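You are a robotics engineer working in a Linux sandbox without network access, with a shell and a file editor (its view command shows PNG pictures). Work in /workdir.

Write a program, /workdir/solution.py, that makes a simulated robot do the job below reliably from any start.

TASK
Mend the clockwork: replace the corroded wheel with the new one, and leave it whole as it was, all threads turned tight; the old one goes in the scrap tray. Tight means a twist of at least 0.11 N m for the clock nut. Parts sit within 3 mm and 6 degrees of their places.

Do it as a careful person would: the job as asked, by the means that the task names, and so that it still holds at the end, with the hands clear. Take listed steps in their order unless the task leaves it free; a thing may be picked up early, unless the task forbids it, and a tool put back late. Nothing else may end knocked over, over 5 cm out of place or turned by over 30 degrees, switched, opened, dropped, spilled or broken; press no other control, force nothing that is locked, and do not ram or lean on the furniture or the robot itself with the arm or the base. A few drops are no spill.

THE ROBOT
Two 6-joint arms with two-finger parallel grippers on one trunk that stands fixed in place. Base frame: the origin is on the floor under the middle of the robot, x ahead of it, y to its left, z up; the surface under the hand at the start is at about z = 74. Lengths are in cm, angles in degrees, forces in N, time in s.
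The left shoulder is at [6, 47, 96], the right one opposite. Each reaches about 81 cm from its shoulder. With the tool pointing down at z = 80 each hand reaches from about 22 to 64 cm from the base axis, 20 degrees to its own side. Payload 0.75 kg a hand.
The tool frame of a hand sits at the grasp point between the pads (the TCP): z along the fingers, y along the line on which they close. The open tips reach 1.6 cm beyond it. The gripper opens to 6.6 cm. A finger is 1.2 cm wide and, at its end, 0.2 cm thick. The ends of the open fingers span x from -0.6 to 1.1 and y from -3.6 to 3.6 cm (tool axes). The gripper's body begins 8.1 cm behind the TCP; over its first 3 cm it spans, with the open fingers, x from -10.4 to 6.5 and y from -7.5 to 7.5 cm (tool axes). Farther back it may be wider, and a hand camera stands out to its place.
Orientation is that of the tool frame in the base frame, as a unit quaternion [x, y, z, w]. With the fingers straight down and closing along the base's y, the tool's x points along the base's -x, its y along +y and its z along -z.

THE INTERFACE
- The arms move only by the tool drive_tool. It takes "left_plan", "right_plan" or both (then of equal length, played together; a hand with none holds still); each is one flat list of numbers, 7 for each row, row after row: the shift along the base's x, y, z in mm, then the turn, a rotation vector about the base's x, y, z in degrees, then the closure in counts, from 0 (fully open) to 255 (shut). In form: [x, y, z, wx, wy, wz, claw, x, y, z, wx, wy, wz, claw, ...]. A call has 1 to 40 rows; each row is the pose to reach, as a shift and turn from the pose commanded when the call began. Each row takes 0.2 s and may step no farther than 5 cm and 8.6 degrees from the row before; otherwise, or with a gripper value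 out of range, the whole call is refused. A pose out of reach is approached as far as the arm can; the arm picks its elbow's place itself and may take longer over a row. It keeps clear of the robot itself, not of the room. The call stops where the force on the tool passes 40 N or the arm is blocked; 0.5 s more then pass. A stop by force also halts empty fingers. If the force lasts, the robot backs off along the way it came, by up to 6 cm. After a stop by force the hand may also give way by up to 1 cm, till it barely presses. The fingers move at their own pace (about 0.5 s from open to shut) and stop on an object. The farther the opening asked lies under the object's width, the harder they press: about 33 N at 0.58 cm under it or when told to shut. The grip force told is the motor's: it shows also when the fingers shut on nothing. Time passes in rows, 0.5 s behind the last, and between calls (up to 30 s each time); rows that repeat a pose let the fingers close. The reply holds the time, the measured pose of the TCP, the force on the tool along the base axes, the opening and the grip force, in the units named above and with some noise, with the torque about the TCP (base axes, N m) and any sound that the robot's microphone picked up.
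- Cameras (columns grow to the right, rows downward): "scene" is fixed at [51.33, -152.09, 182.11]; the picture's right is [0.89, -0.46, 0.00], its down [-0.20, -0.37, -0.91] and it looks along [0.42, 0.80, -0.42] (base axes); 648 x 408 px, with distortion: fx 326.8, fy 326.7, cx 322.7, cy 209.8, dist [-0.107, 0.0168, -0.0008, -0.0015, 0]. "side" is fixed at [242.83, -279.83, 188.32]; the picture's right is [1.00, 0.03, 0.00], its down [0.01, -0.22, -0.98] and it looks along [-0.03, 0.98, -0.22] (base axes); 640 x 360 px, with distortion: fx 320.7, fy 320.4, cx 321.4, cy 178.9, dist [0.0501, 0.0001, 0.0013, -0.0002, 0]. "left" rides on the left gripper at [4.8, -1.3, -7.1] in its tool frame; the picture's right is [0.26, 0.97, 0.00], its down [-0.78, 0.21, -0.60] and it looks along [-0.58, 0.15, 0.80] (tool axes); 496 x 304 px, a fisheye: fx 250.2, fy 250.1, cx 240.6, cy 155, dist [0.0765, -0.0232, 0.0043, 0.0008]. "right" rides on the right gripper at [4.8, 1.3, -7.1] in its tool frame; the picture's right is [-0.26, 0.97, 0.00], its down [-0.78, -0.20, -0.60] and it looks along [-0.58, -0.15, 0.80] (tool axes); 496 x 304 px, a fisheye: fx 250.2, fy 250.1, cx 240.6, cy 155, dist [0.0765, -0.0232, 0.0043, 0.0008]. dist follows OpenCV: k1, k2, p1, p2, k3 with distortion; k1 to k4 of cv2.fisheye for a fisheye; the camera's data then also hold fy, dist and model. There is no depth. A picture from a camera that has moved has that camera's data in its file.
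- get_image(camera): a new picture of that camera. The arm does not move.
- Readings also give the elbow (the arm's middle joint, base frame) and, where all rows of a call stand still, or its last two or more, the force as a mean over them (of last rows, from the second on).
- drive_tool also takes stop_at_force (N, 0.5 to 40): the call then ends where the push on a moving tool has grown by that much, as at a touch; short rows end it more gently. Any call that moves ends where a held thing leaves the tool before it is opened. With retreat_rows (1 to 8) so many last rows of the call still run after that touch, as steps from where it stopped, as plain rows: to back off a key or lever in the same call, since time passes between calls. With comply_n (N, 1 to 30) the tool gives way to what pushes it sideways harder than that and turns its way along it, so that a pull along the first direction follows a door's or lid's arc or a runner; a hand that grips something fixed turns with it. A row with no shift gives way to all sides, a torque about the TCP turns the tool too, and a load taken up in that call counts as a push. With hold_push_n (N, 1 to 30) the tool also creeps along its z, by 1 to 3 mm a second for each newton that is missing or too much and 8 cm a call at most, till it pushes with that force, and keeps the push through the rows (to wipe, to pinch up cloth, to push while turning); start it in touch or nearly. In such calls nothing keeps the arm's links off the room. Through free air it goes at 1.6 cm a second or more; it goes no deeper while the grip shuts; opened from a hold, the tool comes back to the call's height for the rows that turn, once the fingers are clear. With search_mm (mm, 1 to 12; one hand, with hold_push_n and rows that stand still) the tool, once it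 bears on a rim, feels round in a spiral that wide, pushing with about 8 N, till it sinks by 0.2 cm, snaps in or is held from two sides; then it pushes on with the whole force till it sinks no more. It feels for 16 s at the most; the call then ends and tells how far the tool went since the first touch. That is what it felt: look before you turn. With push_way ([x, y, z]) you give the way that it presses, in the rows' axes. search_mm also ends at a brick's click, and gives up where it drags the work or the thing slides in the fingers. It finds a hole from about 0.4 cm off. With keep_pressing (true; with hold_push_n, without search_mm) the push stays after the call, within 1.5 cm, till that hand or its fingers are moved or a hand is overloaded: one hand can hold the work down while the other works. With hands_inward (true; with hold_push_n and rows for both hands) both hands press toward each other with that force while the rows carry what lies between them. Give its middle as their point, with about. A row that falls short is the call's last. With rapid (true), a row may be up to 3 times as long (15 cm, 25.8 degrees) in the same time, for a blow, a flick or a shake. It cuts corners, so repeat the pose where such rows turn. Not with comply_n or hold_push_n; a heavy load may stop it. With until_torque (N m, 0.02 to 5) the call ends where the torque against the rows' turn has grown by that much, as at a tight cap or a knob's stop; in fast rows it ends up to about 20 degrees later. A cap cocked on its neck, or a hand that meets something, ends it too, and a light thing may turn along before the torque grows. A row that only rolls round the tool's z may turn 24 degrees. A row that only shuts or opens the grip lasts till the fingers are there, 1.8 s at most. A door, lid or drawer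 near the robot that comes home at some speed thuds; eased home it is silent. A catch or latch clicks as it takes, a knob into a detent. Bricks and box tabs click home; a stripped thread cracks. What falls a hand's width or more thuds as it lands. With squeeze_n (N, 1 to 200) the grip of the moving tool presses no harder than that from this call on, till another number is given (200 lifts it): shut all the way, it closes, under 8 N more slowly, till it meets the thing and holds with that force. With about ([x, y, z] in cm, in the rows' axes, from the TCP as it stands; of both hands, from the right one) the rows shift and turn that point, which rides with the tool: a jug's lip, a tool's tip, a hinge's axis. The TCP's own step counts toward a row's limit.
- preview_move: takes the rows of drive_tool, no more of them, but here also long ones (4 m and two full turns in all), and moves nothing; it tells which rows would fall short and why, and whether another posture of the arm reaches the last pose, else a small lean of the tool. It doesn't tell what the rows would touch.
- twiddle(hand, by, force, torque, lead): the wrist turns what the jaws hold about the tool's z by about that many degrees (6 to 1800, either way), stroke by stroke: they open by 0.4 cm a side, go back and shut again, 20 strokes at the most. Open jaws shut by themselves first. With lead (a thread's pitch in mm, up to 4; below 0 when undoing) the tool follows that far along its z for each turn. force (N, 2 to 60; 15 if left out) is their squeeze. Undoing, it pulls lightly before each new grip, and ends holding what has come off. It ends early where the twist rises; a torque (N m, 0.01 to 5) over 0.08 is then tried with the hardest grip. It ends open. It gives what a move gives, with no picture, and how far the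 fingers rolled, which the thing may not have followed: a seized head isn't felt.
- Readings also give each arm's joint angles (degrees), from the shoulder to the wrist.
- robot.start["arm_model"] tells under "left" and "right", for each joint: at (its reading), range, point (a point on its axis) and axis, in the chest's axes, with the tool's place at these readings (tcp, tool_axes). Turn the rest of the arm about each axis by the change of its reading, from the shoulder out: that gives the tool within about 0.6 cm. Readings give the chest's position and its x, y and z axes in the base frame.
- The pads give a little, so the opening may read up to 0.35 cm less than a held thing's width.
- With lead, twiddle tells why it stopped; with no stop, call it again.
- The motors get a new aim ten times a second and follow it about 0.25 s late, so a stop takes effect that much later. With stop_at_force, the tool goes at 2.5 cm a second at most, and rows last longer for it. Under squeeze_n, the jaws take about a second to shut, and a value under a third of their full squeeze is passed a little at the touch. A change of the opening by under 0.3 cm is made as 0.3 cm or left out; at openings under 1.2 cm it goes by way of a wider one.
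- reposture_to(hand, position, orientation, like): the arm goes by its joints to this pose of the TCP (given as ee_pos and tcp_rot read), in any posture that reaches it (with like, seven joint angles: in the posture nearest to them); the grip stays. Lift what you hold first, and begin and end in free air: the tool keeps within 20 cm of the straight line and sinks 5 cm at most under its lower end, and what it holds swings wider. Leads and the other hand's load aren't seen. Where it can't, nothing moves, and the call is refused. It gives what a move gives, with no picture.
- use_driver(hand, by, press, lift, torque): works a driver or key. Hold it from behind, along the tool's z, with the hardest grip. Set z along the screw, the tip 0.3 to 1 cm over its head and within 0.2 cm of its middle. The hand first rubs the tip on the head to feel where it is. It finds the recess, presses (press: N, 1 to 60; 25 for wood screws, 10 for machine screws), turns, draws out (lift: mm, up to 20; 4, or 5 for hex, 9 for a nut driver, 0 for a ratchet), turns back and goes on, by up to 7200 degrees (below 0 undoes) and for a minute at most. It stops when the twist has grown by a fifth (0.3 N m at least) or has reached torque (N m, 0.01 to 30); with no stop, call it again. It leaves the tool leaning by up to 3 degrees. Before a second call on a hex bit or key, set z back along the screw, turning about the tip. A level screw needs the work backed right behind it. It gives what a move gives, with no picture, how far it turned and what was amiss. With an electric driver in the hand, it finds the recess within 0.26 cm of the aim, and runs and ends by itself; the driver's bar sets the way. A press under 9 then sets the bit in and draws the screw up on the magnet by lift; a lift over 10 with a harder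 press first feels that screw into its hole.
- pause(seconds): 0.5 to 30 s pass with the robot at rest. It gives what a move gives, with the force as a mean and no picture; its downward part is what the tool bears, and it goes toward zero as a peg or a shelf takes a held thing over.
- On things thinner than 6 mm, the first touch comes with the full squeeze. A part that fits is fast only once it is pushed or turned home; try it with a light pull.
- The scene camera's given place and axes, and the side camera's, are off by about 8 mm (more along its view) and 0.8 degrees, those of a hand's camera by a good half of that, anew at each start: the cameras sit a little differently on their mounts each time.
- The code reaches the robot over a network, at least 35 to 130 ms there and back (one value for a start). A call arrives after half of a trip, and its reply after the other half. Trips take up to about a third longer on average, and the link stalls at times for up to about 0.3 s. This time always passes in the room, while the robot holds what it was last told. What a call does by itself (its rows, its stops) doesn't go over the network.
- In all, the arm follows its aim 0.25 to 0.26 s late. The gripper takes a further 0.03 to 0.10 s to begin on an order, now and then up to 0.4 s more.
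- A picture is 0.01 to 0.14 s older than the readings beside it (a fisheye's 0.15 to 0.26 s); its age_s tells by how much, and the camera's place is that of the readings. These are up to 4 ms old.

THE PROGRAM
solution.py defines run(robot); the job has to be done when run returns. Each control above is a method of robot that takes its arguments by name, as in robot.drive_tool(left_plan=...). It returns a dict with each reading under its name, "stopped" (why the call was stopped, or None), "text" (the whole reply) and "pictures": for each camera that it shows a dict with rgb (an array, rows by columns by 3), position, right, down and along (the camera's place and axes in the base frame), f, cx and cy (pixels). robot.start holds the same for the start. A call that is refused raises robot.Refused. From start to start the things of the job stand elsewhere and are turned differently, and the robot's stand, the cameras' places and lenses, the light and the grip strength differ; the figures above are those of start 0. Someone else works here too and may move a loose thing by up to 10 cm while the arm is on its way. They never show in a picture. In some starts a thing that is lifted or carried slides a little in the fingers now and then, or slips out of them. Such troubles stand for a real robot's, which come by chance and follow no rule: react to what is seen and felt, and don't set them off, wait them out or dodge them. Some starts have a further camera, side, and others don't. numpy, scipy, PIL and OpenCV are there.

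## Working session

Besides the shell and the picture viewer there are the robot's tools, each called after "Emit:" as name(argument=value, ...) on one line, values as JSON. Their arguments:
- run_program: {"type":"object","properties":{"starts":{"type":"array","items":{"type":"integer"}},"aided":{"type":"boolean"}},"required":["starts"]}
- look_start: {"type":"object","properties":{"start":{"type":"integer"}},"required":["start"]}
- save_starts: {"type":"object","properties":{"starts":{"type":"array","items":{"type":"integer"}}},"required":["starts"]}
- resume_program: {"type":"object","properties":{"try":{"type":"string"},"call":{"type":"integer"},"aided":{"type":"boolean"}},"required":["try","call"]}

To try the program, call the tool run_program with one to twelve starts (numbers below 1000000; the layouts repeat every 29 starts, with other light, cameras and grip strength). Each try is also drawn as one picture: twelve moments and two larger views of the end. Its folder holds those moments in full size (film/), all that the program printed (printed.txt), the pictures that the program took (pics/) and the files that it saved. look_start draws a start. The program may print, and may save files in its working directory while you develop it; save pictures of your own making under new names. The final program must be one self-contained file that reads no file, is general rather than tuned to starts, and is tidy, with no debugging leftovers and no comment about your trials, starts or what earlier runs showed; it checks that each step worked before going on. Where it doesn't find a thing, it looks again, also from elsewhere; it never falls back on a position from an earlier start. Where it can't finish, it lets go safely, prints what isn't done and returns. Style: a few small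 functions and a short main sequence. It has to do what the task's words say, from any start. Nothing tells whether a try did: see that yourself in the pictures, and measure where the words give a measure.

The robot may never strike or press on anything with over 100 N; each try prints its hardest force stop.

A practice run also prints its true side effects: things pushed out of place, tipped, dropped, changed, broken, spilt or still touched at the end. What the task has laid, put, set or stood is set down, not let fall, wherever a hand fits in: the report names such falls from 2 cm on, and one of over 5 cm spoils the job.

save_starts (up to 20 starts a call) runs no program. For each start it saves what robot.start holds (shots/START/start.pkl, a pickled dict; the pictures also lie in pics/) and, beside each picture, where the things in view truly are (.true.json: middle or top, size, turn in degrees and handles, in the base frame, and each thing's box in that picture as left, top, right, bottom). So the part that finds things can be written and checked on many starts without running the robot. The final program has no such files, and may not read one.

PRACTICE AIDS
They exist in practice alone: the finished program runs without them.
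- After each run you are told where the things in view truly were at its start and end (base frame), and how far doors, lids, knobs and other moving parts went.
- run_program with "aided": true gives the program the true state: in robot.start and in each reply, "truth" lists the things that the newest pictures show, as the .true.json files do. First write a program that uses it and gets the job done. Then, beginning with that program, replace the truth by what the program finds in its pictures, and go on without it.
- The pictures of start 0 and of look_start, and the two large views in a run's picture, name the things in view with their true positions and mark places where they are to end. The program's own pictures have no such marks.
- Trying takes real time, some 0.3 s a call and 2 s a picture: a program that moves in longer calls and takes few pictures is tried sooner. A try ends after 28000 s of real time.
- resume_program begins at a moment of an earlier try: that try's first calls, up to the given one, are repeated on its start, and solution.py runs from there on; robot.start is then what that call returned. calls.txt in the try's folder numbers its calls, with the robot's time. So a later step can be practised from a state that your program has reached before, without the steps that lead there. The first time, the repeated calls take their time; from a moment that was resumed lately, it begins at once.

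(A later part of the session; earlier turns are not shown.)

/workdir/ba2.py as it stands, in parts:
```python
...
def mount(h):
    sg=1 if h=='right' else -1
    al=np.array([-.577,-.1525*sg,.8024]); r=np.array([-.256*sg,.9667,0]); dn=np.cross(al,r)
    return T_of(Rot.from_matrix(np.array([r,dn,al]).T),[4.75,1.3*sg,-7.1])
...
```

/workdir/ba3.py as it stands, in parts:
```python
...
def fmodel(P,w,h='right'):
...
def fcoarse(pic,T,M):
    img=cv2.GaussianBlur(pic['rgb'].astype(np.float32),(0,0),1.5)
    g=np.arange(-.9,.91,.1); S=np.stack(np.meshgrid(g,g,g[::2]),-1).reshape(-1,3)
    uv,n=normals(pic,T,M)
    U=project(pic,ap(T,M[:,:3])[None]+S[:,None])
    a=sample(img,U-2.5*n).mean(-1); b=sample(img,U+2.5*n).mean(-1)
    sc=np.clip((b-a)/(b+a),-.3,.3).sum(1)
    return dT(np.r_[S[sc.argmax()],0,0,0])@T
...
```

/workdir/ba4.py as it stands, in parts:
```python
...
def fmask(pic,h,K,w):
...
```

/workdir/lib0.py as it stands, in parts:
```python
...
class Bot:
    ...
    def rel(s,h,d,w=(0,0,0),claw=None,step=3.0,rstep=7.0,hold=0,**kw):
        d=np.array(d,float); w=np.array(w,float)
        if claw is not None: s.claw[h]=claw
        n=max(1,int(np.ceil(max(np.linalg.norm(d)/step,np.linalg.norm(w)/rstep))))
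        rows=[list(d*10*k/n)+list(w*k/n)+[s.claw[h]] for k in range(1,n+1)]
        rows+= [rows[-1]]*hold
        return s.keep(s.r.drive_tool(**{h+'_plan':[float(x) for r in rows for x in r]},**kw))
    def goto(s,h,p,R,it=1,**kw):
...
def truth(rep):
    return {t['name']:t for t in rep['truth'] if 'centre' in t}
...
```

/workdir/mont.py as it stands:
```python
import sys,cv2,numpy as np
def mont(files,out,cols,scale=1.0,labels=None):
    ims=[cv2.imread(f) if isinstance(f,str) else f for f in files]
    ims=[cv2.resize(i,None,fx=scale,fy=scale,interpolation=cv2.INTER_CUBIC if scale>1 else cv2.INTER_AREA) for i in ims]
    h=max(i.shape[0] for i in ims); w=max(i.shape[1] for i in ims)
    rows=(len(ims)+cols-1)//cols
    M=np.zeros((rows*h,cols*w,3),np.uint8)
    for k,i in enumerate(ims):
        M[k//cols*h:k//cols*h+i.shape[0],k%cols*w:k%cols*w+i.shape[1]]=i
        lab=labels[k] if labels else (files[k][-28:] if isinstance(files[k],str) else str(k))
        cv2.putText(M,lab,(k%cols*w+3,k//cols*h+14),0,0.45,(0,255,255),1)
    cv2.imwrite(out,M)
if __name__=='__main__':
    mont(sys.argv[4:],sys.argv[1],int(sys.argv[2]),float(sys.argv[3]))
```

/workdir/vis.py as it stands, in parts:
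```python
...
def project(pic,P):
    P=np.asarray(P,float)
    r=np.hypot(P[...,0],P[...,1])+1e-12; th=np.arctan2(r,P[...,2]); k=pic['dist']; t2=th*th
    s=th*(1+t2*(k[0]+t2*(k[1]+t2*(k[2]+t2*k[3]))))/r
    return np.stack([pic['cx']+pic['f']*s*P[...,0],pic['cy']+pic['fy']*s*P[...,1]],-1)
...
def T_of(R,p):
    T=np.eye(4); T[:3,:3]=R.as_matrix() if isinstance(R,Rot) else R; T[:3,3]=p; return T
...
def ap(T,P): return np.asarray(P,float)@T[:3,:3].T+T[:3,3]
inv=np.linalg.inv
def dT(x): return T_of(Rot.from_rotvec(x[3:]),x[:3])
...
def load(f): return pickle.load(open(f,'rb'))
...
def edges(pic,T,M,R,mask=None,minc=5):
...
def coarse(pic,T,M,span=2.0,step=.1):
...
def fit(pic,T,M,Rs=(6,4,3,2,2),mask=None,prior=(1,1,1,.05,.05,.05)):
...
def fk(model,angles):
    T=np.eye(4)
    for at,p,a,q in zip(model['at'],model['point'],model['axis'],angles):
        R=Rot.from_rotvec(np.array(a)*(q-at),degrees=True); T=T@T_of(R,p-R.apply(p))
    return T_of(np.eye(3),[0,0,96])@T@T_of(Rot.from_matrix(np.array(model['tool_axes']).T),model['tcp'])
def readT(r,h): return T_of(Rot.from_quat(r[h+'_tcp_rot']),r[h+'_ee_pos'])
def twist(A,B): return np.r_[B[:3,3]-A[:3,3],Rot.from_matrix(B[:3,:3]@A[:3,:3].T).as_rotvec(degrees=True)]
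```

```bash
cd /workdir && cat ba4.py && cat ba3.py && cat ba2.py | head -80 && cat solution.py
```

```text
from vis import *
import ba3
from ba2 import mount
from mont import mont
np.set_printoptions(suppress=True,linewidth=170)
FP,FX=load('ba3.pkl')
P0=dict(ro=7.75,ri=5.1,half=9.62,zp=6.48,sx=8.32,zs=6.65,rs=.375,znut=13.75,rh=.229,er=.74,ez=9.55,erad=8.6)
def model(P):
    L=[circle((0,0,9.7),P['ro'],WHITE,120),circle((0,0,9.7),P['ri'],-WHITE,80)]
    h=P['half']; cs=[(h,-h),(h,h),(-h,h),(-h,-h)]
    for i in range(4):
        L.append(line((*cs[i],P['zp']),(*cs[(i+1)%4],P['zp']),-BRASS,40))
        L.append(circle((*(np.sign(cs[i])*P['sx']),P['zs']),P['rs'],LIGHT,12))
    L.append(circle((0,0,P['znut']),P['rh'],BRASS*-1,12))
    for a in (90,215,325):
        L.append(circle((P['erad']*np.cos(np.radians(a)),P['erad']*np.sin(np.radians(a)),P['ez']),P['er'],BRASS,16,a-110,a+110))
    return np.vstack(L)
def vis(T,M):
    c=inv(T)[:3,3]; t=(9.6-M[:,2])/(c[2]-M[:,2]); X=M[:,:3]+t[:,None]*(c-M[:,:3])
    t2=(8.8-M[:,2])/(c[2]-M[:,2]); X2=M[:,:3]+t2[:,None]*(c-M[:,:3])
    ok=~((M[:,2]<8)&((np.hypot(X[:,0],X[:,1])<8.2)|(np.hypot(X2[:,0],X2[:,1])<8.2)))
    out=np.stack([M[:,4],-M[:,3]],1); facing=((c-M[:,:3])[:,:2]*out).sum(1)>0
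    return ok&~(facing&(M[:,6]>0.9))
def fmask(pic,h,K,w):
    m=np.zeros((304,496),np.uint8)
    for s in (1,-1):
        pts=[]
        for z,x0,x1,y0,y1 in ((1.6,-.35,.66,0,.2),(-3,-2,1.6,.46,2.25),(-4.6,-2.6,2.6,.6,3.)):
            pts+=[(x,s*(w/2+y),z) for x in (x0,x1) for y in (y0,y1)]
        pts+=[(x,s*(w/2+y),-6.3) for x in (-2,2.6) for y in (.7,3.4)]
        uv=project(pic,ap(inv(K),pts)); cv2.fillConvexPoly(m,cv2.convexHull(uv.astype(np.int32)),1)
    return cv2.dilate(m,np.ones((7,7)))>0
if __name__=='__main__':
    M=model(P0); D={}
    for st in (16,12,5,3):
        s0=load(f'shots/{st}/start.pkl'); ds=[load(f) for f in sorted(glob.glob(f'runs/006_start{st}/snap*.pkl'))]; h=ds[0]['cam']
        t=[t for t in ds[0]['truth'] if t['name']=='clock movement'][0]
        C=T_of(Rot.from_euler('z',t['yaw'],degrees=True),[*t['centre'][:2],74]); K=mount(h)@dT(FX[1+2*st+(h=='right')]); out=[]; ims=[]
        for d in ds:
            Tr=readT(d['read'],h); pic=d['pic']; mask=fmask(pic,h,K,6.6)
            T=coarse(pic,inv(Tr@K)@C,M[:200:3],3,.3)
            for Rs in ((10,8,6,4),(4,3,2,2)): T,ok,res=fit(pic,T,M[vis(T,M)],Rs,mask=mask,prior=(3,3,3,.1,.1,.1))
            E=C@inv(K@T); print(st,d['tag'],twist(Tr,E).round(2),ok.sum(),np.median(abs(res)).round(2))
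            out.append((d,T,mask)); im=draw(pic,T,M[vis(T,M)],ok,1); im[mask]//=2; ims.append(im)
        D[st]=(h,C,K,s0['arm_model'][h],out)
        if st==12: mont(ims,'v/m1.png',4,1)
    pickle.dump(D,open('ba4.pkl','wb'))
from vis import *
from mont import mont
from ba2 import mount
from scipy.sparse import lil_matrix
def fmodel(P,w,h='right'):
    L=[]
    for s in (1,-1):
        near=(s>0)==(h=='right')
        y=s*(w/2*P['sw']+P['g'])
        A0=np.array((P['xa'],y,P['za'])); A1=A0+(-P['ka']*6,s*P['ga'],-6)
        B0=np.array((P['xb'],y,P['zb']))
        D0=np.array((P['xd'],y+s*P['yd'],P['zb'])); D1=D0+4.0*np.array((P['kdx'],s*P['kdy'],-1))
        for k,(p,q,n) in enumerate(((A0*.97+.03*A1,A1,30),(B0*.75+.25*A0,A0*.8+.2*B0,8),(D1,D0*.97+.03*D1,24))):
            if near and k<2 and w<3.2: continue
            L.append(line(p,q,-LIGHT,n) if s>0 else line(q,p,-LIGHT,n))
    return np.vstack(L)
P0=dict(g=0.,sw=1.,ga=0.,xa=-.3,za=1.6,ka=.2,xb=.6,zb=1.6,xd=.6,yd=.1,kdx=.28,kdy=.25)
def fcoarse(pic,T,M):
    img=cv2.GaussianBlur(pic['rgb'].astype(np.float32),(0,0),1.5)
    g=np.arange(-.9,.91,.1); S=np.stack(np.meshgrid(g,g,g[::2]),-1).reshape(-1,3)
    uv,n=normals(pic,T,M)
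    U=project(pic,ap(T,M[:,:3])[None]+S[:,None])
    a=sample(img,U-2.5*n).mean(-1); b=sample(img,U+2.5*n).mean(-1)
    sc=np.clip((b-a)/(b+a),-.3,.3).sum(1)
    return dT(np.r_[S[sc.argmax()],0,0,0])@T
if __name__=='__main__':
    G=[('right',[(d['pic'],d['read']['right_gripper_width']) for d in [load(f'runs/004_start3/snap_{n:03d}.pkl') for n in (12,13,14,15,16,18)]])]
    for s in range(29):
        d=load(f'shots/{s}/start.pkl')
        for h in('left','right'): G.append((h,[(d['pictures'][h],d[h+'_gripper_width'])]))
    P=dict(P0); X=[]
    for h,ims in G:
        T=fcoarse(ims[0][0],inv(mount(h)),fmodel(P,ims[0][1],h))
        E=inv(mount(h))@inv(T); X.append(np.r_[E[:3,3],0,0,0])
    X=np.array(X)
    free=['g','ga','xa','za','ka','xb','xd','yd','kdx','kdy']
    P.update(ga=.2)
    for R in (10,7,5,3,2):
        obs=[[edges(pic,inv(mount(h)@dT(x)),fmodel(P,w,h),R)[:3] for pic,w in ims] for (h,ims),x in zip(G,X)]
        def f(v):
            Q=dict(P); Q.update(zip(free,v[:len(free)])); X=v[len(free):].reshape(-1,6); out=[]
            for (h,ims),x,ob in zip(G,X,obs):
                T=inv(mount(h)@dT(x))
                out.append(np.concatenate([((project(pic,ap(T,fmodel(Q,w,h)[ok,:3]))-q[ok])*n[ok]).sum(1) for (pic,w),(q,n,ok) in zip(ims,ob)]+[.2*x/[.3,.3,.3,.006,.006,.006]]))
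            return out
        v=np.r_[[P[k] for k in free],X.ravel()]; o=f(v); N=sum(map(len,o)); S=lil_matrix((N,len(v)),dtype=int); S[:,:len(free)]=1; i=0
        for k,a in enumerate(o): S[i:i+len(a),len(free)+6*k:len(free)+6*k+6]=1; i+=len(a)
        from scipy.optimize._numdiff import approx_derivative
        for it in range(6):
            r=np.concatenate(f(v)); J=approx_derivative(lambda v:np.concatenate(f(v)),v,method='2-point',sparsity=S).toarray()
            w=1/np.sqrt(1+(r/max(.3,R/8))**2); i=0
            for a in o: i+=len(a); w[i-6:i]=1
            w[:len(o[0])]*=3; A=np.eye(len(v))[:len(free)]*10; v=v-np.linalg.lstsq(np.vstack([J*w[:,None],A]),np.r_[r*w,10*(v[:len(free)]-[P0[k] for k in free])],rcond=None)[0]
        P.update(zip(free,v[:len(free)])); X=v[len(free):].reshape(-1,6)
        print({k:round(float(v),3) for k,v in P.items()},np.median(abs(r)))
    X2=X*[1,1,1,57.3,57.3,57.3]
    print(X2[0].round(2),X2[8].round(2)); print(X2[1::2].mean(0).round(2),X2[2::2].mean(0).round(2),X2.std(0).round(2)); print(np.linalg.norm(X[:,:3],axis=1).round(2))
    print([round(float(np.median(abs(a))),2) for a in f(v)])
    pickle.dump((P,X),open('ba3.pkl','wb'))
    mont([draw(G[k][1][j][0],inv(mount(G[k][0])@dT(X[k])),fmodel(P,G[k][1][j][1],G[k][0]),obs[k][j][2],2) for k,j in ((0,0),(0,3),(1,0),(4,0))],'v/m1.png',2,1)
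from vis import *
from mont import mont
def mount(h):
    sg=1 if h=='right' else -1
    al=np.array([-.577,-.1525*sg,.8024]); r=np.array([-.256*sg,.9667,0]); dn=np.cross(al,r)
    return T_of(Rot.from_matrix(np.array([r,dn,al]).T),[4.75,1.3*sg,-7.1])
def fmodel(P,w):
    L=[]
    for s in (1,-1):
        y=s*(w/2+P['g'])
        A0=(P['xa'],y,P['za']); A1=(P['xa']-P['ka']*5,y,P['za']-5)
        B0=(P['xb'],y,P['zb'])
        D0=np.array((P['xd'],s*(w/2+P['yd']),1.6)); D1=D0+3.0*np.array((P['kdx'],s*P['kdy'],-1))
        for k,(p,q,n) in enumerate(((np.array(A0)*.95+.05*np.array(A1),A1,30),(np.array(B0)*.8+.2*np.array(A0),np.array(A0)*.8+.2*np.array(B0),6),(D1,D0*.95+.05*D1,24))):
            if s>0 and k<2 and w<3.2: continue
            L.append(line(p,q,-LIGHT,n) if s>0 else line(q,p,-LIGHT,n))
    return np.vstack(L)
P0=dict(g=0.,xa=-.45,za=1.6,ka=.28,xb=.6,zb=1.6,xd=.6,yd=.2,kdx=.28,kdy=.25)
if __name__=='__main__':
    d=load('runs/004_start3/snap_012.pkl'); pic=d['pic']; K=mount('right')
    # back-project a few corners on the inner faces
    for uv,y in (((152,124),-3.3),((159,142),-3.3),((133,300),-3.3),((314,84),3.3),((316,105),3.3),((400,300),3.3)):
        r=K[:3,:3]@rays(pic,uv); print(uv,(K[:3,3]+r*(y-K[1,3])/r[1]).round(2))
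    ims=[]
    for n in (12,13,14,15):
        d=load(f'runs/004_start3/snap_{n:03d}.pkl')
        ims.append(draw(d['pic'],inv(K),fmodel(P0,d['read']['right_gripper_width']),None,2))
    mont(ims,'v/m1.png',2,1)
import sys; sys.path.insert(0,'/workdir')
from lib0 import *
def run(robot):
    b=Bot(robot)
    T=truth(robot.start)
    c=np.array(T['clock movement']['centre'])
    h,o,sg=('left','right',1) if c[1]>0 else ('right','left',-1)
    b.rel(o,[-5,-sg*25,3])
    sh=np.array([6,47*sg,0]); az=np.degrees(np.arctan2(*(c-sh)[1::-1]))
    def pose(p,yaw,lean):
        return Rz(yaw)*Rot.from_euler('y',-lean,degrees=True)*DOWN
    u=np.array([np.cos(np.radians(az)),np.sin(np.radians(az)),0]); v=np.array([-u[1],u[0],0])
    for du,dv,z,yaw,lean in [(-8,0,98,0,10),(-3,0,95,0,15),(-1,0,92,0,0),(-1,0,92,60,0),(-1,0,92,-60,0),(-3,0,92,120,0),(-3,0,92,-120,0),(-3,0,92,0,0),(-3,0,92,0,25),(2,0,93,0,25),(-10,0,90,0,10),(-20,0,90,0,5),(-20,0,82,0,10),(-26,0,85,0,5),(-20,0,95,0,0),(-15,15,92,-45,0),(-15,15,85,-45,0),(-15,15,95,-45,0),(-15,-15,95,45,0),(-15,-15,85,45,0),(-12,0,100,0,0)]:
        p=c+du*u+dv*v; p[2]=z
        if p[0]>54: continue
        rep=b.goto(h,p,pose(p,az+yaw,lean),it=1,hold=2)
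        b.snap(h,f'{du} {dv} {z} {yaw} {lean}')
    p=c.copy(); p[2]=94
    b.goto(h,p-8*u,pose(p,az,0),it=1,hold=2)
    for k in range(8):
        rep=b.rel(h,u*2,hold=2); print((b.pos(h)-sh)@u,b.pos(h),rep[h+'_joint angles'],rep[h+'_tcp_rot'],rep['stopped'])
    print(rep['text'][:300])
```

```bash
cd /workdir && sed -i 's/for Rs in ((10,8,6,4),(4,3,2,2)): T,ok,res=fit(pic,T,M\[vis(T,M)\],Rs/for Rs in ((10,8,6,4),(4,3,2,2)): Mv=M[vis(T,M)]; T,ok,res=fit(pic,T,Mv,Rs/; s/draw(pic,T,M\[vis(T,M)\],ok,1)/draw(pic,T,Mv,ok,1)/' ba4.py && time python3 ba4.py
```

```text
16 -8 0 98 0 10 [ 0.07 -0.44 -0.32  1.47  3.24 -0.02] 309 0.14
16 -3 0 95 0 15 [ 0.25 -0.6  -0.34  1.23  3.26 -0.39] 267 0.15
16 -1 0 92 0 0 [ 0.18 -0.58 -0.21  1.55  3.51  0.85] 262 0.2
16 -1 0 92 60 0 [ 0.28 -0.61 -0.18  1.68  3.67  0.65] 200 0.27
16 -1 0 92 -60 0 [ 0.15 -0.55 -0.18  1.59  3.54  1.01] 260 0.16
16 -3 0 92 120 0 [ 0.32 -0.53 -0.16  1.65  3.95  0.54] 218 0.31
16 -3 0 92 -120 0 [ 0.3  -0.35 -0.18  1.5   3.71  0.57] 199 0.19
16 -3 0 92 0 0 [ 0.18 -0.6  -0.17  1.8   3.69  0.85] 302 0.2
16 -3 0 92 0 25 [ 0.49 -0.79 -0.41  1.01  2.89 -1.13] 219 0.17
16 2 0 93 0 25 [ 0.49 -0.84 -0.44  1.03  3.06 -0.51] 176 0.19
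16 -10 0 90 0 10 [ 0.2  -0.57 -0.25  1.46  3.15 -1.06] 239 0.18
16 -20 0 90 0 5 [ 0.05 -0.26 -0.22  1.4   3.16 -1.48] 281 0.21
16 -20 0 82 0 10 [ 0.46 -0.3  -0.27  0.69  2.4  -2.9 ] 194 0.35
16 -26 0 85 0 5 [ 0.29 -0.26  0.28  0.29  4.11 -2.13] 130 0.34
16 -20 0 95 0 0 [-0.11 -0.14 -0.2   1.7   3.48 -0.96] 293 0.24
16 -15 15 92 -45 0 [ 0.34 -0.51 -0.35  0.14  3.62 -0.69] 298 0.3
16 -15 15 85 -45 0 [ 0.58 -0.56 -0.36  0.18  3.13 -1.26] 149 0.15
16 -15 15 95 -45 0 [ 0.25 -0.46 -0.36  0.34  3.56 -0.57] 306 0.23
16 -15 -15 95 45 0 [-0.43  0.42  0.05  2.38  2.17 -0.13] 291 0.42
16 -15 -15 85 45 0 [-1.4   0.54 -0.34  2.85  2.24 -5.15] 156 0.47
16 -12 0 100 0 0 [-0.02 -0.32 -0.2   1.82  3.83  0.1 ] 332 0.13
12 -8 0 98 0 10 [-0.55  0.06  0.51 -1.62  1.39  3.52] 315 0.13
12 -3 0 95 0 15 [-0.54  0.26  0.47 -1.7   1.44  3.5 ] 264 0.16
12 -1 0 92 0 0 [-0.41  0.17  0.63 -1.55  1.06  2.81] 281 0.21
12 -1 0 92 60 0 [-0.18 -0.27  0.61 -1.32  1.5   2.8 ] 272 0.25
12 -1 0 92 -60 0 [-0.1   0.51  0.64 -1.95  0.89  2.71] 233 0.18
12 -3 0 92 120 0 [ 0.55  0.14  0.59 -2.12  1.75  3.02] 223 0.2
12 -3 0 92 -120 0 [ 0.25  0.52  0.57 -2.36  1.52  3.04] 263 0.21
12 -3 0 92 0 0 [-0.49  0.08  0.59 -1.4   1.16  2.85] 302 0.18
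12 -3 0 92 0 25 [-0.48  0.43  0.42 -1.84  1.67  3.88] 229 0.22
12 2 0 93 0 25 [-0.54  0.51  0.38 -2.14  1.71  3.47] 172 0.23
12 -10 0 90 0 10 [-0.54  0.18  0.55 -1.59  1.29  4.06] 248 0.15
12 -20 0 90 0 5 [-0.57 -0.05  0.63 -1.4   1.16  4.31] 284 0.22
12 -20 0 82 0 10 [-0.47  0.16  0.62 -1.29  1.05  4.68] 238 0.29
12 -26 0 85 0 5 [ 2.06  1.25  0.44 -1.56  1.63 -1.79] 147 0.21
12 -20 0 95 0 0 [-0.55 -0.25  0.62 -1.29  1.16  3.94] 290 0.26
12 -15 15 92 -45 0 [ 1.88 -2.75 -1.75 -4.28  2.98  1.22] 172 0.53
12 -15 15 85 -45 0 [-1.96 -1.85  0.63  2.2  -3.53 10.32] 116 0.35
12 -15 15 95 -45 0 [ 2.14 -1.73  0.56 -0.42  2.7  -1.14] 198 0.65
12 -15 -15 95 45 0 [-0.23 -0.31  0.48 -0.44  1.74  3.3 ] 297 0.2
12 -15 -15 85 45 0 [-0.1  -0.1   0.63 -0.61  1.57  3.66] 147 0.14
12 -12 0 100 0 0 [-0.49 -0.11  0.58 -1.27  1.15  3.2 ] 329 0.19
5 -8 0 98 0 10 [-0.22 -0.29 -0.24 -0.43 -1.48  0.71] 303 0.17
5 -3 0 95 0 15 [-0.22 -0.29 -0.19 -0.43 -1.32  0.7 ] 227 0.17
5 -1 0 92 0 0 [-0.19 -0.21 -0.25 -0.36 -1.76  0.78] 205 0.22
5 -1 0 92 60 0 [-0.3  -0.37 -0.28 -0.35 -1.88  0.69] 213 0.21
5 -1 0 92 -60 0 [-0.09 -0.23 -0.32 -0.12 -1.62  0.96] 253 0.22
5 -3 0 92 120 0 [-0.22 -0.43 -0.3  -0.27 -2.04  0.76] 214 0.31
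5 -3 0 92 -120 0 [-0.07 -0.46 -0.3  -0.09 -1.75  0.48] 154 0.22
5 -3 0 92 0 0 [-0.18 -0.26 -0.28 -0.22 -1.56  0.9 ] 246 0.2
5 -3 0 92 0 25 [-0.31 -0.32 -0.11 -0.55 -1.23  0.66] 174 0.23
5 2 0 93 0 25 [-0.32 -0.27 -0.14 -0.71 -1.43  0.36] 158 0.29
5 -10 0 90 0 10 [-0.17 -0.36 -0.16 -0.71 -1.42  0.52] 251 0.2
5 -20 0 90 0 5 [-0.19 -0.46 -0.17 -0.47 -1.44  0.72] 280 0.23
5 -20 0 82 0 10 [-0.41 -0.65 -0.09 -0.84 -1.24  0.95] 162 0.36
5 -26 0 85 0 5 [ 0.45 -0.38  0.24 -0.26  0.08 -0.81] 145 0.29
5 -20 0 95 0 0 [-0.05 -0.4  -0.24 -0.33 -1.57  0.45] 309 0.24
5 -15 15 92 -45 0 [-0.12 -0.19 -0.21  0.3  -1.38  0.61] 278 0.23
5 -15 15 85 -45 0 [-0.12 -0.28 -0.11  0.25 -1.35  0.35] 149 0.16
5 -15 15 95 -45 0 [-0.08 -0.22 -0.22  0.16 -1.43  0.56] 287 0.25
5 -15 -15 95 45 0 [-0.18 -0.6  -0.4  -0.93 -1.69  0.91] 281 0.35
5 -15 -15 85 45 0 [-0.07 -0.44 -0.28 -1.3  -1.39  0.16] 172 0.2
5 -12 0 100 0 0 [-0.11 -0.32 -0.32 -0.33 -1.52  0.81] 349 0.19
3 -8 0 98 0 10 [-0.19  0.   -0.04  2.49  1.06 -1.36] 289 0.16
3 -3 0 95 0 15 [-0.17 -0.02  0.01  2.28  1.07 -1.64] 266 0.18
3 -1 0 92 0 0 [-0.23  0.   -0.01  2.22  1.01 -1.42] 243 0.18
3 -1 0 92 60 0 [-0.14  0.   -0.02  2.26  1.02 -1.3 ] 242 0.29
3 -1 0 92 -60 0 [-0.28  0.11 -0.04  2.11  0.86 -1.22] 214 0.17
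3 -3 0 92 120 0 [-0.03  0.09 -0.02  2.28  1.31 -1.14] 153 0.22
3 -3 0 92 -120 0 [-0.08  0.19 -0.02  2.02  1.11 -1.39] 236 0.24
3 -3 0 92 0 0 [-0.21  0.03 -0.02  2.21  1.21 -1.34] 272 0.15
3 -3 0 92 0 25 [-0.04 -0.22  0.06  2.14  0.93 -1.92] 226 0.24
3 2 0 93 0 25 [-0.1  -0.24  0.03  2.45  1.18 -1.65] 159 0.15
3 -10 0 90 0 10 [-0.12  0.01  0.    2.32  0.82 -1.91] 204 0.18
3 -20 0 90 0 5 [-0.11  0.11 -0.03  2.11  0.77 -1.89] 264 0.26
3 -20 0 82 0 10 [ 2.6   1.63 -0.83  2.4  -0.23  1.51] 125 0.5
3 -26 0 85 0 5 [ 0.35  0.1   0.3   1.43  1.53 -1.64] 164 0.33
3 -20 0 95 0 0 [-0.08  0.1  -0.08  2.36  1.04 -1.42] 278 0.27
3 -15 15 92 -45 0 [-0.27  0.01  0.08  1.81  1.63 -1.68] 287 0.29
3 -15 15 85 -45 0 [-0.22  0.06  0.28  1.51  1.89 -2.16] 149 0.18
3 -15 15 95 -45 0 [-0.27 -0.05  0.12  1.88  1.7  -1.61] 290 0.3
3 -15 -15 95 45 0 [-0.12  0.34 -0.02  2.02 -0.09 -1.62] 284 0.29
3 -15 -15 85 45 0 [ 0.09  1.33  0.07  0.08 -2.14 -2.61] 121 0.29
3 -12 0 100 0 0 [-0.15  0.09 -0.07  2.4   1.17 -1.14] 282 0.22
real	0m11.201s
user	0m10.155s
sys	0m0.431s
```

View /workdir/v/m1.png

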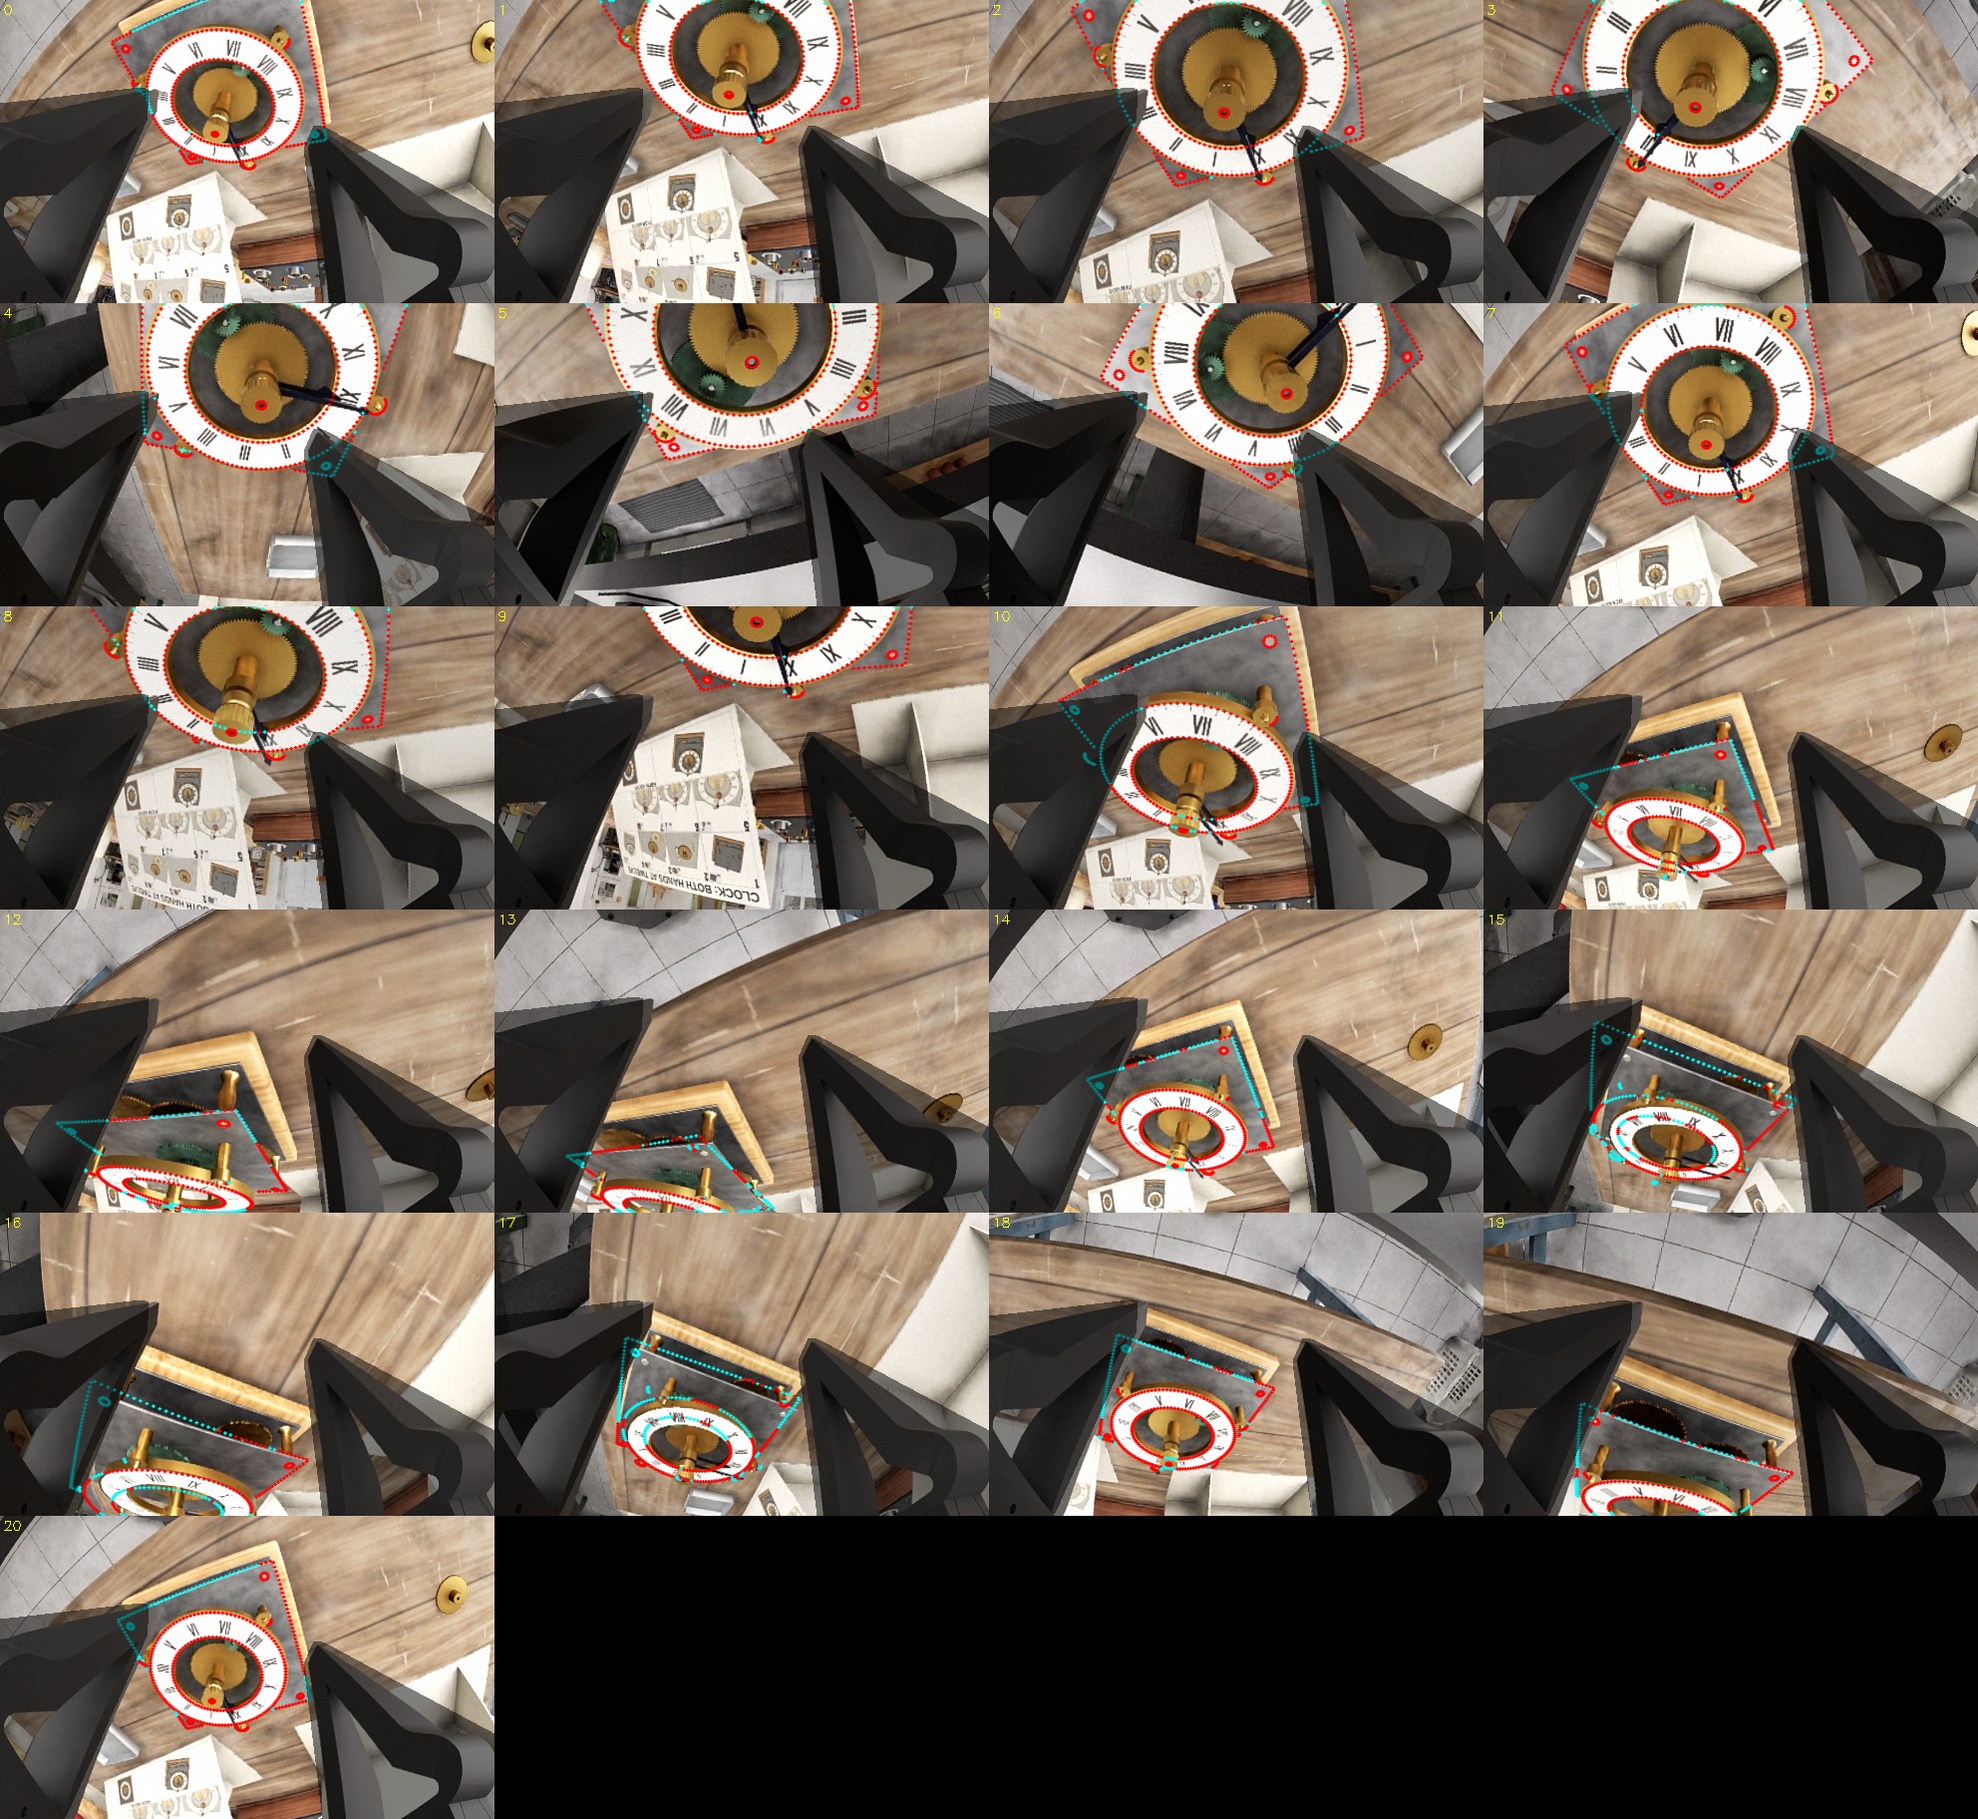

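```bash
cd /workdir && cat > ba5.py <<'E'
from vis import *
from ba2 import mount
np.set_printoptions(suppress=True,linewidth=170,precision=2)
D=load('ba4.pkl')
for st,(h,C,K,model,out) in D.items():
    good=[k for k in (0,1,2,3,4,5,6,7,8,9,10,11,14,15,17,18,20) if not(st==12 and k in(15,17)) and not (st==16 and k==18)]
    print(st,h,'mount dev',twist(mount(h),K))
    def pred(x,d):
        q=np.array(d['read'][h+'_joint angles'],float); Tr=readT(d['read'],h)
        dq=np.insert(x[:6],2,0)
        return fk(model,q+dq)@inv(fk(model,q))@Tr@dT(x[6:12])
    for name,pri in (('joints',[3]*6+[1e-4]*6+[.03]*3+[1e-4]*3),('joints+mount',[3]*6+[.5]*3+[.02]*3+[.03]*3+[1e-4]*3),('all',[3]*6+[.5]*3+[.02]*3+[.5]*3+[.02]*3)):
        def f(x):
            return np.r_[np.concatenate([twist(pred(x,out[k][0]),C@dT(x[12:])@inv(K@out[k][1]))/[.03,.03,.03,.15,.15,.15] for k in good]),x/pri]
        r=least_squares(f,np.zeros(18),loss='soft_l1'); R=r.fun[:-18].reshape(-1,6)*[.03,.03,.03,.15,.15,.15]
        print(' ',name,r.x[:6],r.x[6:12]*[1,1,1,57,57,57],r.x[12:]*[1,1,1,57,57,57],'rms',np.sqrt((R**2).mean(0)))
    if st in(12,3): print(R)
E
python3 ba5.py
```

```text
16 right mount dev [ 0.13 -0.27 -0.52  0.37  0.22  0.12]
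  joints [-1.83  0.1   0.24  3.81  0.91 -2.28] [ 0.  0.  0. -0. -0. -0.] [-0.01 -0.15  0.05 -0.   -0.   -0.  ] rms [0.09 0.07 0.06 0.14 0.15 0.11]
  joints+mount [-1.77  0.13  0.11  3.75  1.08 -1.93] [ 0.07 -0.    0.05 -0.09 -0.16 -0.27] [-0.01 -0.21  0.03 -0.    0.   -0.  ] rms [0.08 0.06 0.07 0.08 0.1  0.12]
  all [-1.95  0.7  -0.2   4.2   1.46 -1.72] [ 0.06  0.01 -0.17 -0.12 -0.13 -0.32] [ 0.04 -0.49 -0.18 -0.81  0.06 -0.39] rms [0.07 0.05 0.03 0.1  0.08 0.1 ]
12 left mount dev [-0.11  0.63  0.55  0.43 -0.01  1.2 ]
  joints [-0.96 -0.62  0.2   1.94  0.29  2.2 ] [ 0. -0. -0. -0. -0. -0.] [-0.19  0.43 -0.09  0.   -0.   -0.  ] rms [0.32 0.23 0.1  0.39 0.24 0.16]
  joints+mount [-0.95  0.02  0.15  2.37 -0.22  1.87] [ 0.33 -0.32 -0.69 -0.55 -0.14 -0.24] [ 0.02  0.08  0.02 -0.    0.   -0.  ] rms [0.06 0.06 0.04 0.1  0.1  0.09]
  all [-0.99  0.6  -0.23  2.48  0.08  1.63] [ 0.32 -0.32 -0.95 -0.53 -0.07 -0.31] [-0.07 -0.1  -0.13 -0.54  0.25 -0.12] rms [0.05 0.05 0.03 0.08 0.08 0.1 ]
[[ 0.01 -0.06 -0.06  0.04  0.01  0.07]
 [-0.   -0.02 -0.04  0.09 -0.06  0.  ]
 [-0.01  0.04  0.02 -0.11 -0.1   0.02]
 [-0.02  0.02  0.01 -0.1  -0.11  0.  ]
 [ 0.03 -0.04  0.01 -0.13 -0.11  0.28]
 [-0.   -0.01  0.03 -0.08 -0.1   0.11]
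 [ 0.02  0.05 -0.   -0.06  0.08 -0.03]
 [-0.06  0.04  0.01 -0.01  0.08 -0.05]
 [ 0.   -0.03  0.    0.05  0.03 -0.09]
 [-0.02  0.01 -0.01 -0.08 -0.06 -0.06]
 [-0.04  0.03  0.01 -0.05  0.03 -0.03]
 [-0.01 -0.01  0.06 -0.05  0.07  0.04]
 [ 0.04 -0.07  0.01  0.04  0.11  0.05]
 [ 0.17  0.16 -0.03  0.04  0.01 -0.17]
 [ 0.01 -0.03 -0.06  0.1   0.01 -0.02]]
5 left mount dev [-0.88  0.07  0.78 -0.15  0.15  0.62]
  joints [ 0.38 -0.02  0.56 -0.93 -1.86  1.33] [ 0.  0. -0.  0. -0. -0.] [ 0.26  0.35  0.01 -0.    0.   -0.  ] rms [0.06 0.11 0.04 0.1  0.17 0.14]
  joints+mount [ 0.21  0.11  0.36 -1.01 -1.74  0.93] [ 0.08  0.02 -0.03  0.13 -0.1  -0.26] [ 0.26  0.52  0.03 -0.    0.   -0.  ] rms [0.05 0.09 0.04 0.1  0.11 0.15]
  all [ 0.47  0.67 -0.49 -0.8  -0.99  0.6 ] [ 0.07  0.05 -0.24  0.21 -0.01 -0.23] [ 0.19  0.12  0.14 -0.27  0.54 -0.57] rms [0.06 0.04 0.03 0.08 0.08 0.14]
3 right mount dev [-0.45  0.3   0.01  0.5   0.47 -0.23]
  joints [-0.63 -0.33  0.62  2.37 -1.12  0.2 ] [ 0. -0. -0. -0. -0.  0.] [-0.22 -0.01  0.    0.   -0.   -0.  ] rms [0.09 0.07 0.06 0.18 0.12 0.13]
  joints+mount [-0.63 -0.26  0.57  2.33 -1.06  0.23] [ 0.07 -0.01 -0.04 -0.09 -0.13 -0.01] [-0.17 -0.01  0.01  0.   -0.   -0.  ] rms [0.09 0.07 0.05 0.17 0.14 0.13]
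  all [-0.38 -1.1  -0.11  2.07 -0.5   0.68] [ 0.04  0.   -0.26 -0.01 -0.18 -0.03] [-0.6   0.17  1.36  0.65  0.73 -0.1 ] rms [0.07 0.07 0.02 0.1  0.12 0.13]
[[-0.02  0.01 -0.05  0.16  0.03  0.03]
 [-0.02  0.05 -0.01 -0.07  0.01 -0.16]
 [-0.07 -0.05 -0.01 -0.05  0.02 -0.14]
 [-0.03 -0.04 -0.02 -0.05 -0.15 -0.03]
 [-0.1   0.   -0.01  0.   -0.06 -0.01]
 [ 0.06 -0.    0.    0.13  0.05  0.22]
 [ 0.    0.06 -0.01  0.03 -0.11 -0.04]
 [-0.05 -0.05  0.01 -0.04  0.25 -0.03]
 [ 0.02 -0.03  0.03 -0.19 -0.12 -0.14]
 [-0.   -0.05 -0.01  0.04  0.04 -0.12]
 [-0.01  0.03  0.02  0.12 -0.09 -0.03]
 [ 0.03  0.08  0.03 -0.02 -0.05  0.12]
 [ 0.11  0.02 -0.02  0.18  0.13  0.3 ]
 [ 0.09 -0.02  0.02 -0.   -0.13  0.05]
 [ 0.09 -0.08  0.04  0.06 -0.08  0.02]
 [-0.19  0.24  0.03 -0.14 -0.21 -0.12]
 [ 0.04  0.02 -0.02  0.14  0.22  0.16]]
```

```bash
cd /workdir && cat > arm.py <<'E'
import numpy as np, pickle
from vis import *
import ba3, ba4
from ba2 import mount
np.set_printoptions(suppress=True,linewidth=170,precision=2)
FP=dict(g=.004,sw=1,ga=.604,xa=-.324,za=1.598,ka=.365,xb=.604,zb=1.6,xd=.659,yd=.183,kdx=.195,kdy=.445)
BAND=np.array([.35,.8,.45,.15,.15,.35])
REAL=[0,1,3,4,5,6]
def shift(x=0,y=0,z=0): return T_of(np.eye(3),[x,y,z])
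def turn(ax,a): return T_of(Rot.from_euler(ax,a,degrees=True),[0,0,0])
DOWN=turn('y',180)
N=[0]
class Arm:
    def __init__(s,robot,side):
        s.r=robot; s.side=side; s.m=robot.start['arm_model'][side] if 'arm_model' in robot.start else None
        s.rep=robot.start; s.off=np.zeros(6); s.K=mount(side); s.slack=np.zeros(6); s.claw=0; s.verbose=False
    def get(s,k): return s.rep[f'{s.side}_{k}']
    def q(s): return np.array(s.get('joint angles'),float)[REAL]
    def fk(s,q): return fk(s.m,np.insert(q,2,0))
    def read(s): return readT(s.rep,s.side)
    def pose(s): q=s.q(); return s.fk(q+s.off)@inv(s.fk(q))@s.read()
    def jac(s,q,P=np.eye(4)):
        T=s.fk(q)@P; return np.array([twist(T,s.fk(q+d)@P) for d in np.eye(6)*.01]).T/.01
    def ik(s,T,q,n=12):
        for _ in range(n):
            J=s.jac(q); e=twist(s.fk(q),T); W=np.array([1,1,1,.2,.2,.2])
            dq=np.linalg.lstsq(np.vstack([J*W[:,None],.003*np.eye(6)]),np.r_[e*W,np.zeros(6)],rcond=None)[0]
            q=q+dq/max(1,abs(dq).max()/15)
            if abs(dq).max()<.005: break
        return q
    def call(s,fn,**kw):
        s.rep=getattr(s.r,fn)(**kw); return s.rep
    def rows(s,tw,**kw):
        return s.call('drive_tool',**{s.side+'_plan':[float(v) for t in tw for v in (*(10*t[:3]),*t[3:],s.claw)]},**kw)
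    def rel(s,tw,step=3.,hold=1,**kw):
        tw=np.array(tw,float); n=max(1,int(np.ceil(max(np.linalg.norm(tw[:3])/step,np.linalg.norm(tw[3:])/7))))
        q0=s.q(); s.rows([tw*min(1,k/n) for k in range(1,n+1+hold)],**kw)
        d=s.q()-q0; s.slack=np.where(abs(d)>.25,np.sign(d)*BAND,s.slack)
        return s.rep
    def jog(s,dq,step=3.,hold=1,**kw):
        q0=s.ik(s.read(),s.q(),3); lead=np.where(abs(dq)>1e-3,np.sign(dq)*BAND,s.slack)
        A=s.fk(q0+s.slack); tw=twist(s.fk(q0),s.fk(q0+dq)); n=max(1,int(np.ceil(max(np.linalg.norm(tw[:3])/step,np.linalg.norm(tw[3:])/6))))
        s.rows([twist(A,s.fk(q0+lead+dq*min(1,k/n))) for k in range(1,n+1+hold)],**kw)
        got=s.ik(s.read(),s.q(),3)-q0
        if s.verbose: print('   dq',dq,'got',got,'rev',(lead-s.slack))
        s.slack=np.clip(lead+dq-got,-BAND,BAND); s.slack=np.where(abs(got)>.08,np.sign(got)*BAND,s.slack)
        return s.rep
    def goto(s,T,**kw):
        return s.rel(twist(s.pose(),T),**kw)
    def servo(s,T,P=np.eye(4),tol=.03,n=8,ztol=.15):
        W=np.array([1,1,.25,.02,.02,.03]); noise=np.array([.07,.05,.04,.015,.015,.005])
        for i in range(n):
            e=twist(s.pose()@P,T@P)
            if s.verbose: print(' err',e)
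            if np.hypot(*e[:2])<tol and abs(e[2])<ztol and abs(e[3:]).max()<.9: break
            J=s.jac(s.q()+s.off,P)*W[:,None]; best=None
            for k in range(64):
                on=np.array([k>>j&1 for j in range(6)],bool); dq=np.zeros(6)
                if not on.any(): continue
                dq[on]=np.linalg.solve(J[:,on].T@J[:,on]+1e-5*np.eye(on.sum()),J[:,on].T@(e*W))
                c=((J@dq-e*W)**2).sum()+(noise[on]**2).sum()
                if best is None or c<best[0]: best=(c,dq)
            s.jog(best[1])
        return twist(s.pose()@P,T@P)
    def grip(s,width,hold=2,**kw):
        s.claw=int(np.clip(round(np.interp(width,[0,1,1.9,3.5,5,6.6],[255,220,180,120,60,0])),0,255))
        return s.rows([np.zeros(6)]*hold,**kw)
    def snap(s,tag=''):
        rep=s.r.get_image(camera=s.side); pic=rep['pictures'][s.side]
        pickle.dump(dict(pic=pic,cam=s.side,tag=tag,read={k:v for k,v in s.rep.items() if k not in('pictures','text')},truth=rep.get('truth'),K=s.K,pose=s.pose()),open(f'snap_{N[0]:03d}.pkl','wb')); N[0]+=1
        s.truth={t['name']:t for t in rep.get('truth',[]) if 'centre' in t}
        return pic
    def calibrate_mount(s):
        ims=[]
        for w in (6.6,3.5,1.5):
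            s.grip(w,4); ims.append((s.snap('fingers'),s.get('gripper_width')))
        s.K=fit_mount(s.side,ims)
    def see_clock(s,C,M,span=0,Rs=((8,6,4),(4,3,2,2))):
        pic=s.snap('clock'); cam=s.pose()@s.K; T=inv(cam)@C; mask=ba4.fmask(pic,s.side,s.K,s.get('gripper_width'))
        if span: T=coarse(pic,T,M[:200:3],span,.3)
        for R in Rs: T,ok,res=fit(pic,T,M[ba4.vis(T,M)],R,mask=mask,prior=(3,3,3,.1,.1,.1))
        print('clock fit',ok.sum(),np.median(abs(res)).round(2),twist(C,cam@T))
        return cam@T,T
def fit_mount(h,ims):
    T=ba3.fcoarse(ims[0][0],inv(mount(h)),ba3.fmodel(FP,ims[0][1],h)); E=inv(mount(h))@inv(T); x=np.r_[E[:3,3],0,0,0]
    Ms=[ba3.fmodel(FP,w,h) for _,w in ims]
    for R in (12,10,7,5,3,2,2):
        obs=[edges(pic,inv(mount(h)@dT(x)),M,R)[:3] for (pic,w),M in zip(ims,Ms)]
        f=lambda x:np.concatenate([((project(pic,ap(inv(mount(h)@dT(x)),M[ok,:3]))-q[ok])*n[ok]).sum(1) for (pic,w),M,(q,n,ok) in zip(ims,Ms,obs)]+[.2*x/[.3,.3,.3,.006,.006,.006]])
        r=least_squares(f,x,loss='cauchy',f_scale=max(.3,R/8)); x=r.x
    print('mount',x*[1,1,1,57,57,57],np.median(abs(r.fun)).round(2),(abs(r.fun)<.5).mean().round(2))
    return mount(h)@dT(x)
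def calibrate(a,C,M):
    c=C[:3,3]; sh=np.array([6,47*(1 if a.side=='left' else -1),0]); az=np.degrees(np.arctan2(*(c-sh)[1::-1])); obs=[]
    B=shift(*c)@turn('z',az)
    for du,dv,z,yaw,lean in [(-10,0,26,0,5),(-18,0,18,0,5),(-12,10,22,-35,0),(-3,0,20,-70,0),(-3,0,20,70,0),(-3,0,20,0,0)]:
        a.goto(B@shift(du,dv,z)@turn('z',yaw)@turn('y',-lean)@DOWN,hold=2)
        Cs,T=a.see_clock(C,M,span=3 if not obs else 0); obs.append((a.q(),a.read(),T))
        def f(x):
            Cx=shift(*x[6:8],74)@turn('z',x[8])
            return np.r_[np.concatenate([twist(a.fk(q+x[:6])@inv(a.fk(q))@R,Cx@inv(a.K@T))/[.05,.05,.05,.15,.15,.15] for q,R,T in obs]),x[:6]/2]
        r=least_squares(f,np.r_[a.off,C[:2,3],np.degrees(np.arctan2(C[1,0],C[0,0]))],loss='soft_l1'); x=r.x
        a.off=x[:6]; C=shift(*x[6:8],74)@turn('z',x[8])
    print('offsets',x,np.sqrt((r.fun**2).mean()))
    return C,az
E
cat > solution.py <<'E'
import sys; sys.path.insert(0,'/workdir')
from arm import *
def show(a,t=''):
    print(t,'pos',a.pose()[:3,3],'F',a.get('ft_force'),'T',a.get('wrist_torque'),'w',a.get('gripper_width'),a.get('grip_force'),a.rep['stopped'])
def run(robot):
    T={t['name']:t for t in robot.start['truth'] if 'centre' in t}
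    t=T['clock movement']; C=shift(*t['centre'][:2],74)@turn('z',t['yaw'])
    h,o,sg=('left','right',1) if C[1,3]>0 else ('right','left',-1)
    b=Arm(robot,o); b.rel([-5,-sg*25,3,0,0,0])
    a=Arm(robot,h); a.calibrate_mount(); a.grip(6.6)
    M=ba4.model(ba4.P0)
    C,az=calibrate(a,C,M)
    yaw=np.degrees(np.arctan2(C[1,0],C[0,0]))
    a.grip(3.6)
    G=turn('z',az-yaw)@DOWN
    a.verbose=True
    print(a.servo(C@shift(0,0,17)@G))
    C,_=a.see_clock(C,M)
    print(a.servo(C@shift(0,0,14.3)@G))
    C,_=a.see_clock(C,M)
    print(a.servo(C@shift(0,0,14.3)@G,ztol=.08))
    pickle.dump((h,C,az,a.off,a.K,a.m,a.slack),open('/workdir/state.pkl','wb'))
    show(a,'before')
    a.grip(0,squeeze_n=15); show(a,'grip'); a.snap('gripped')
    for k in range(3):
        rep=a.call('twiddle',hand=h,by=-360,force=25,lead=-1); print(rep['text'][:900]); show(a,'tw'); a.snap('tw'); print({k:v for k,v in a.truth.items() if 'nut' in k})
E
```

```text
(no output)
```

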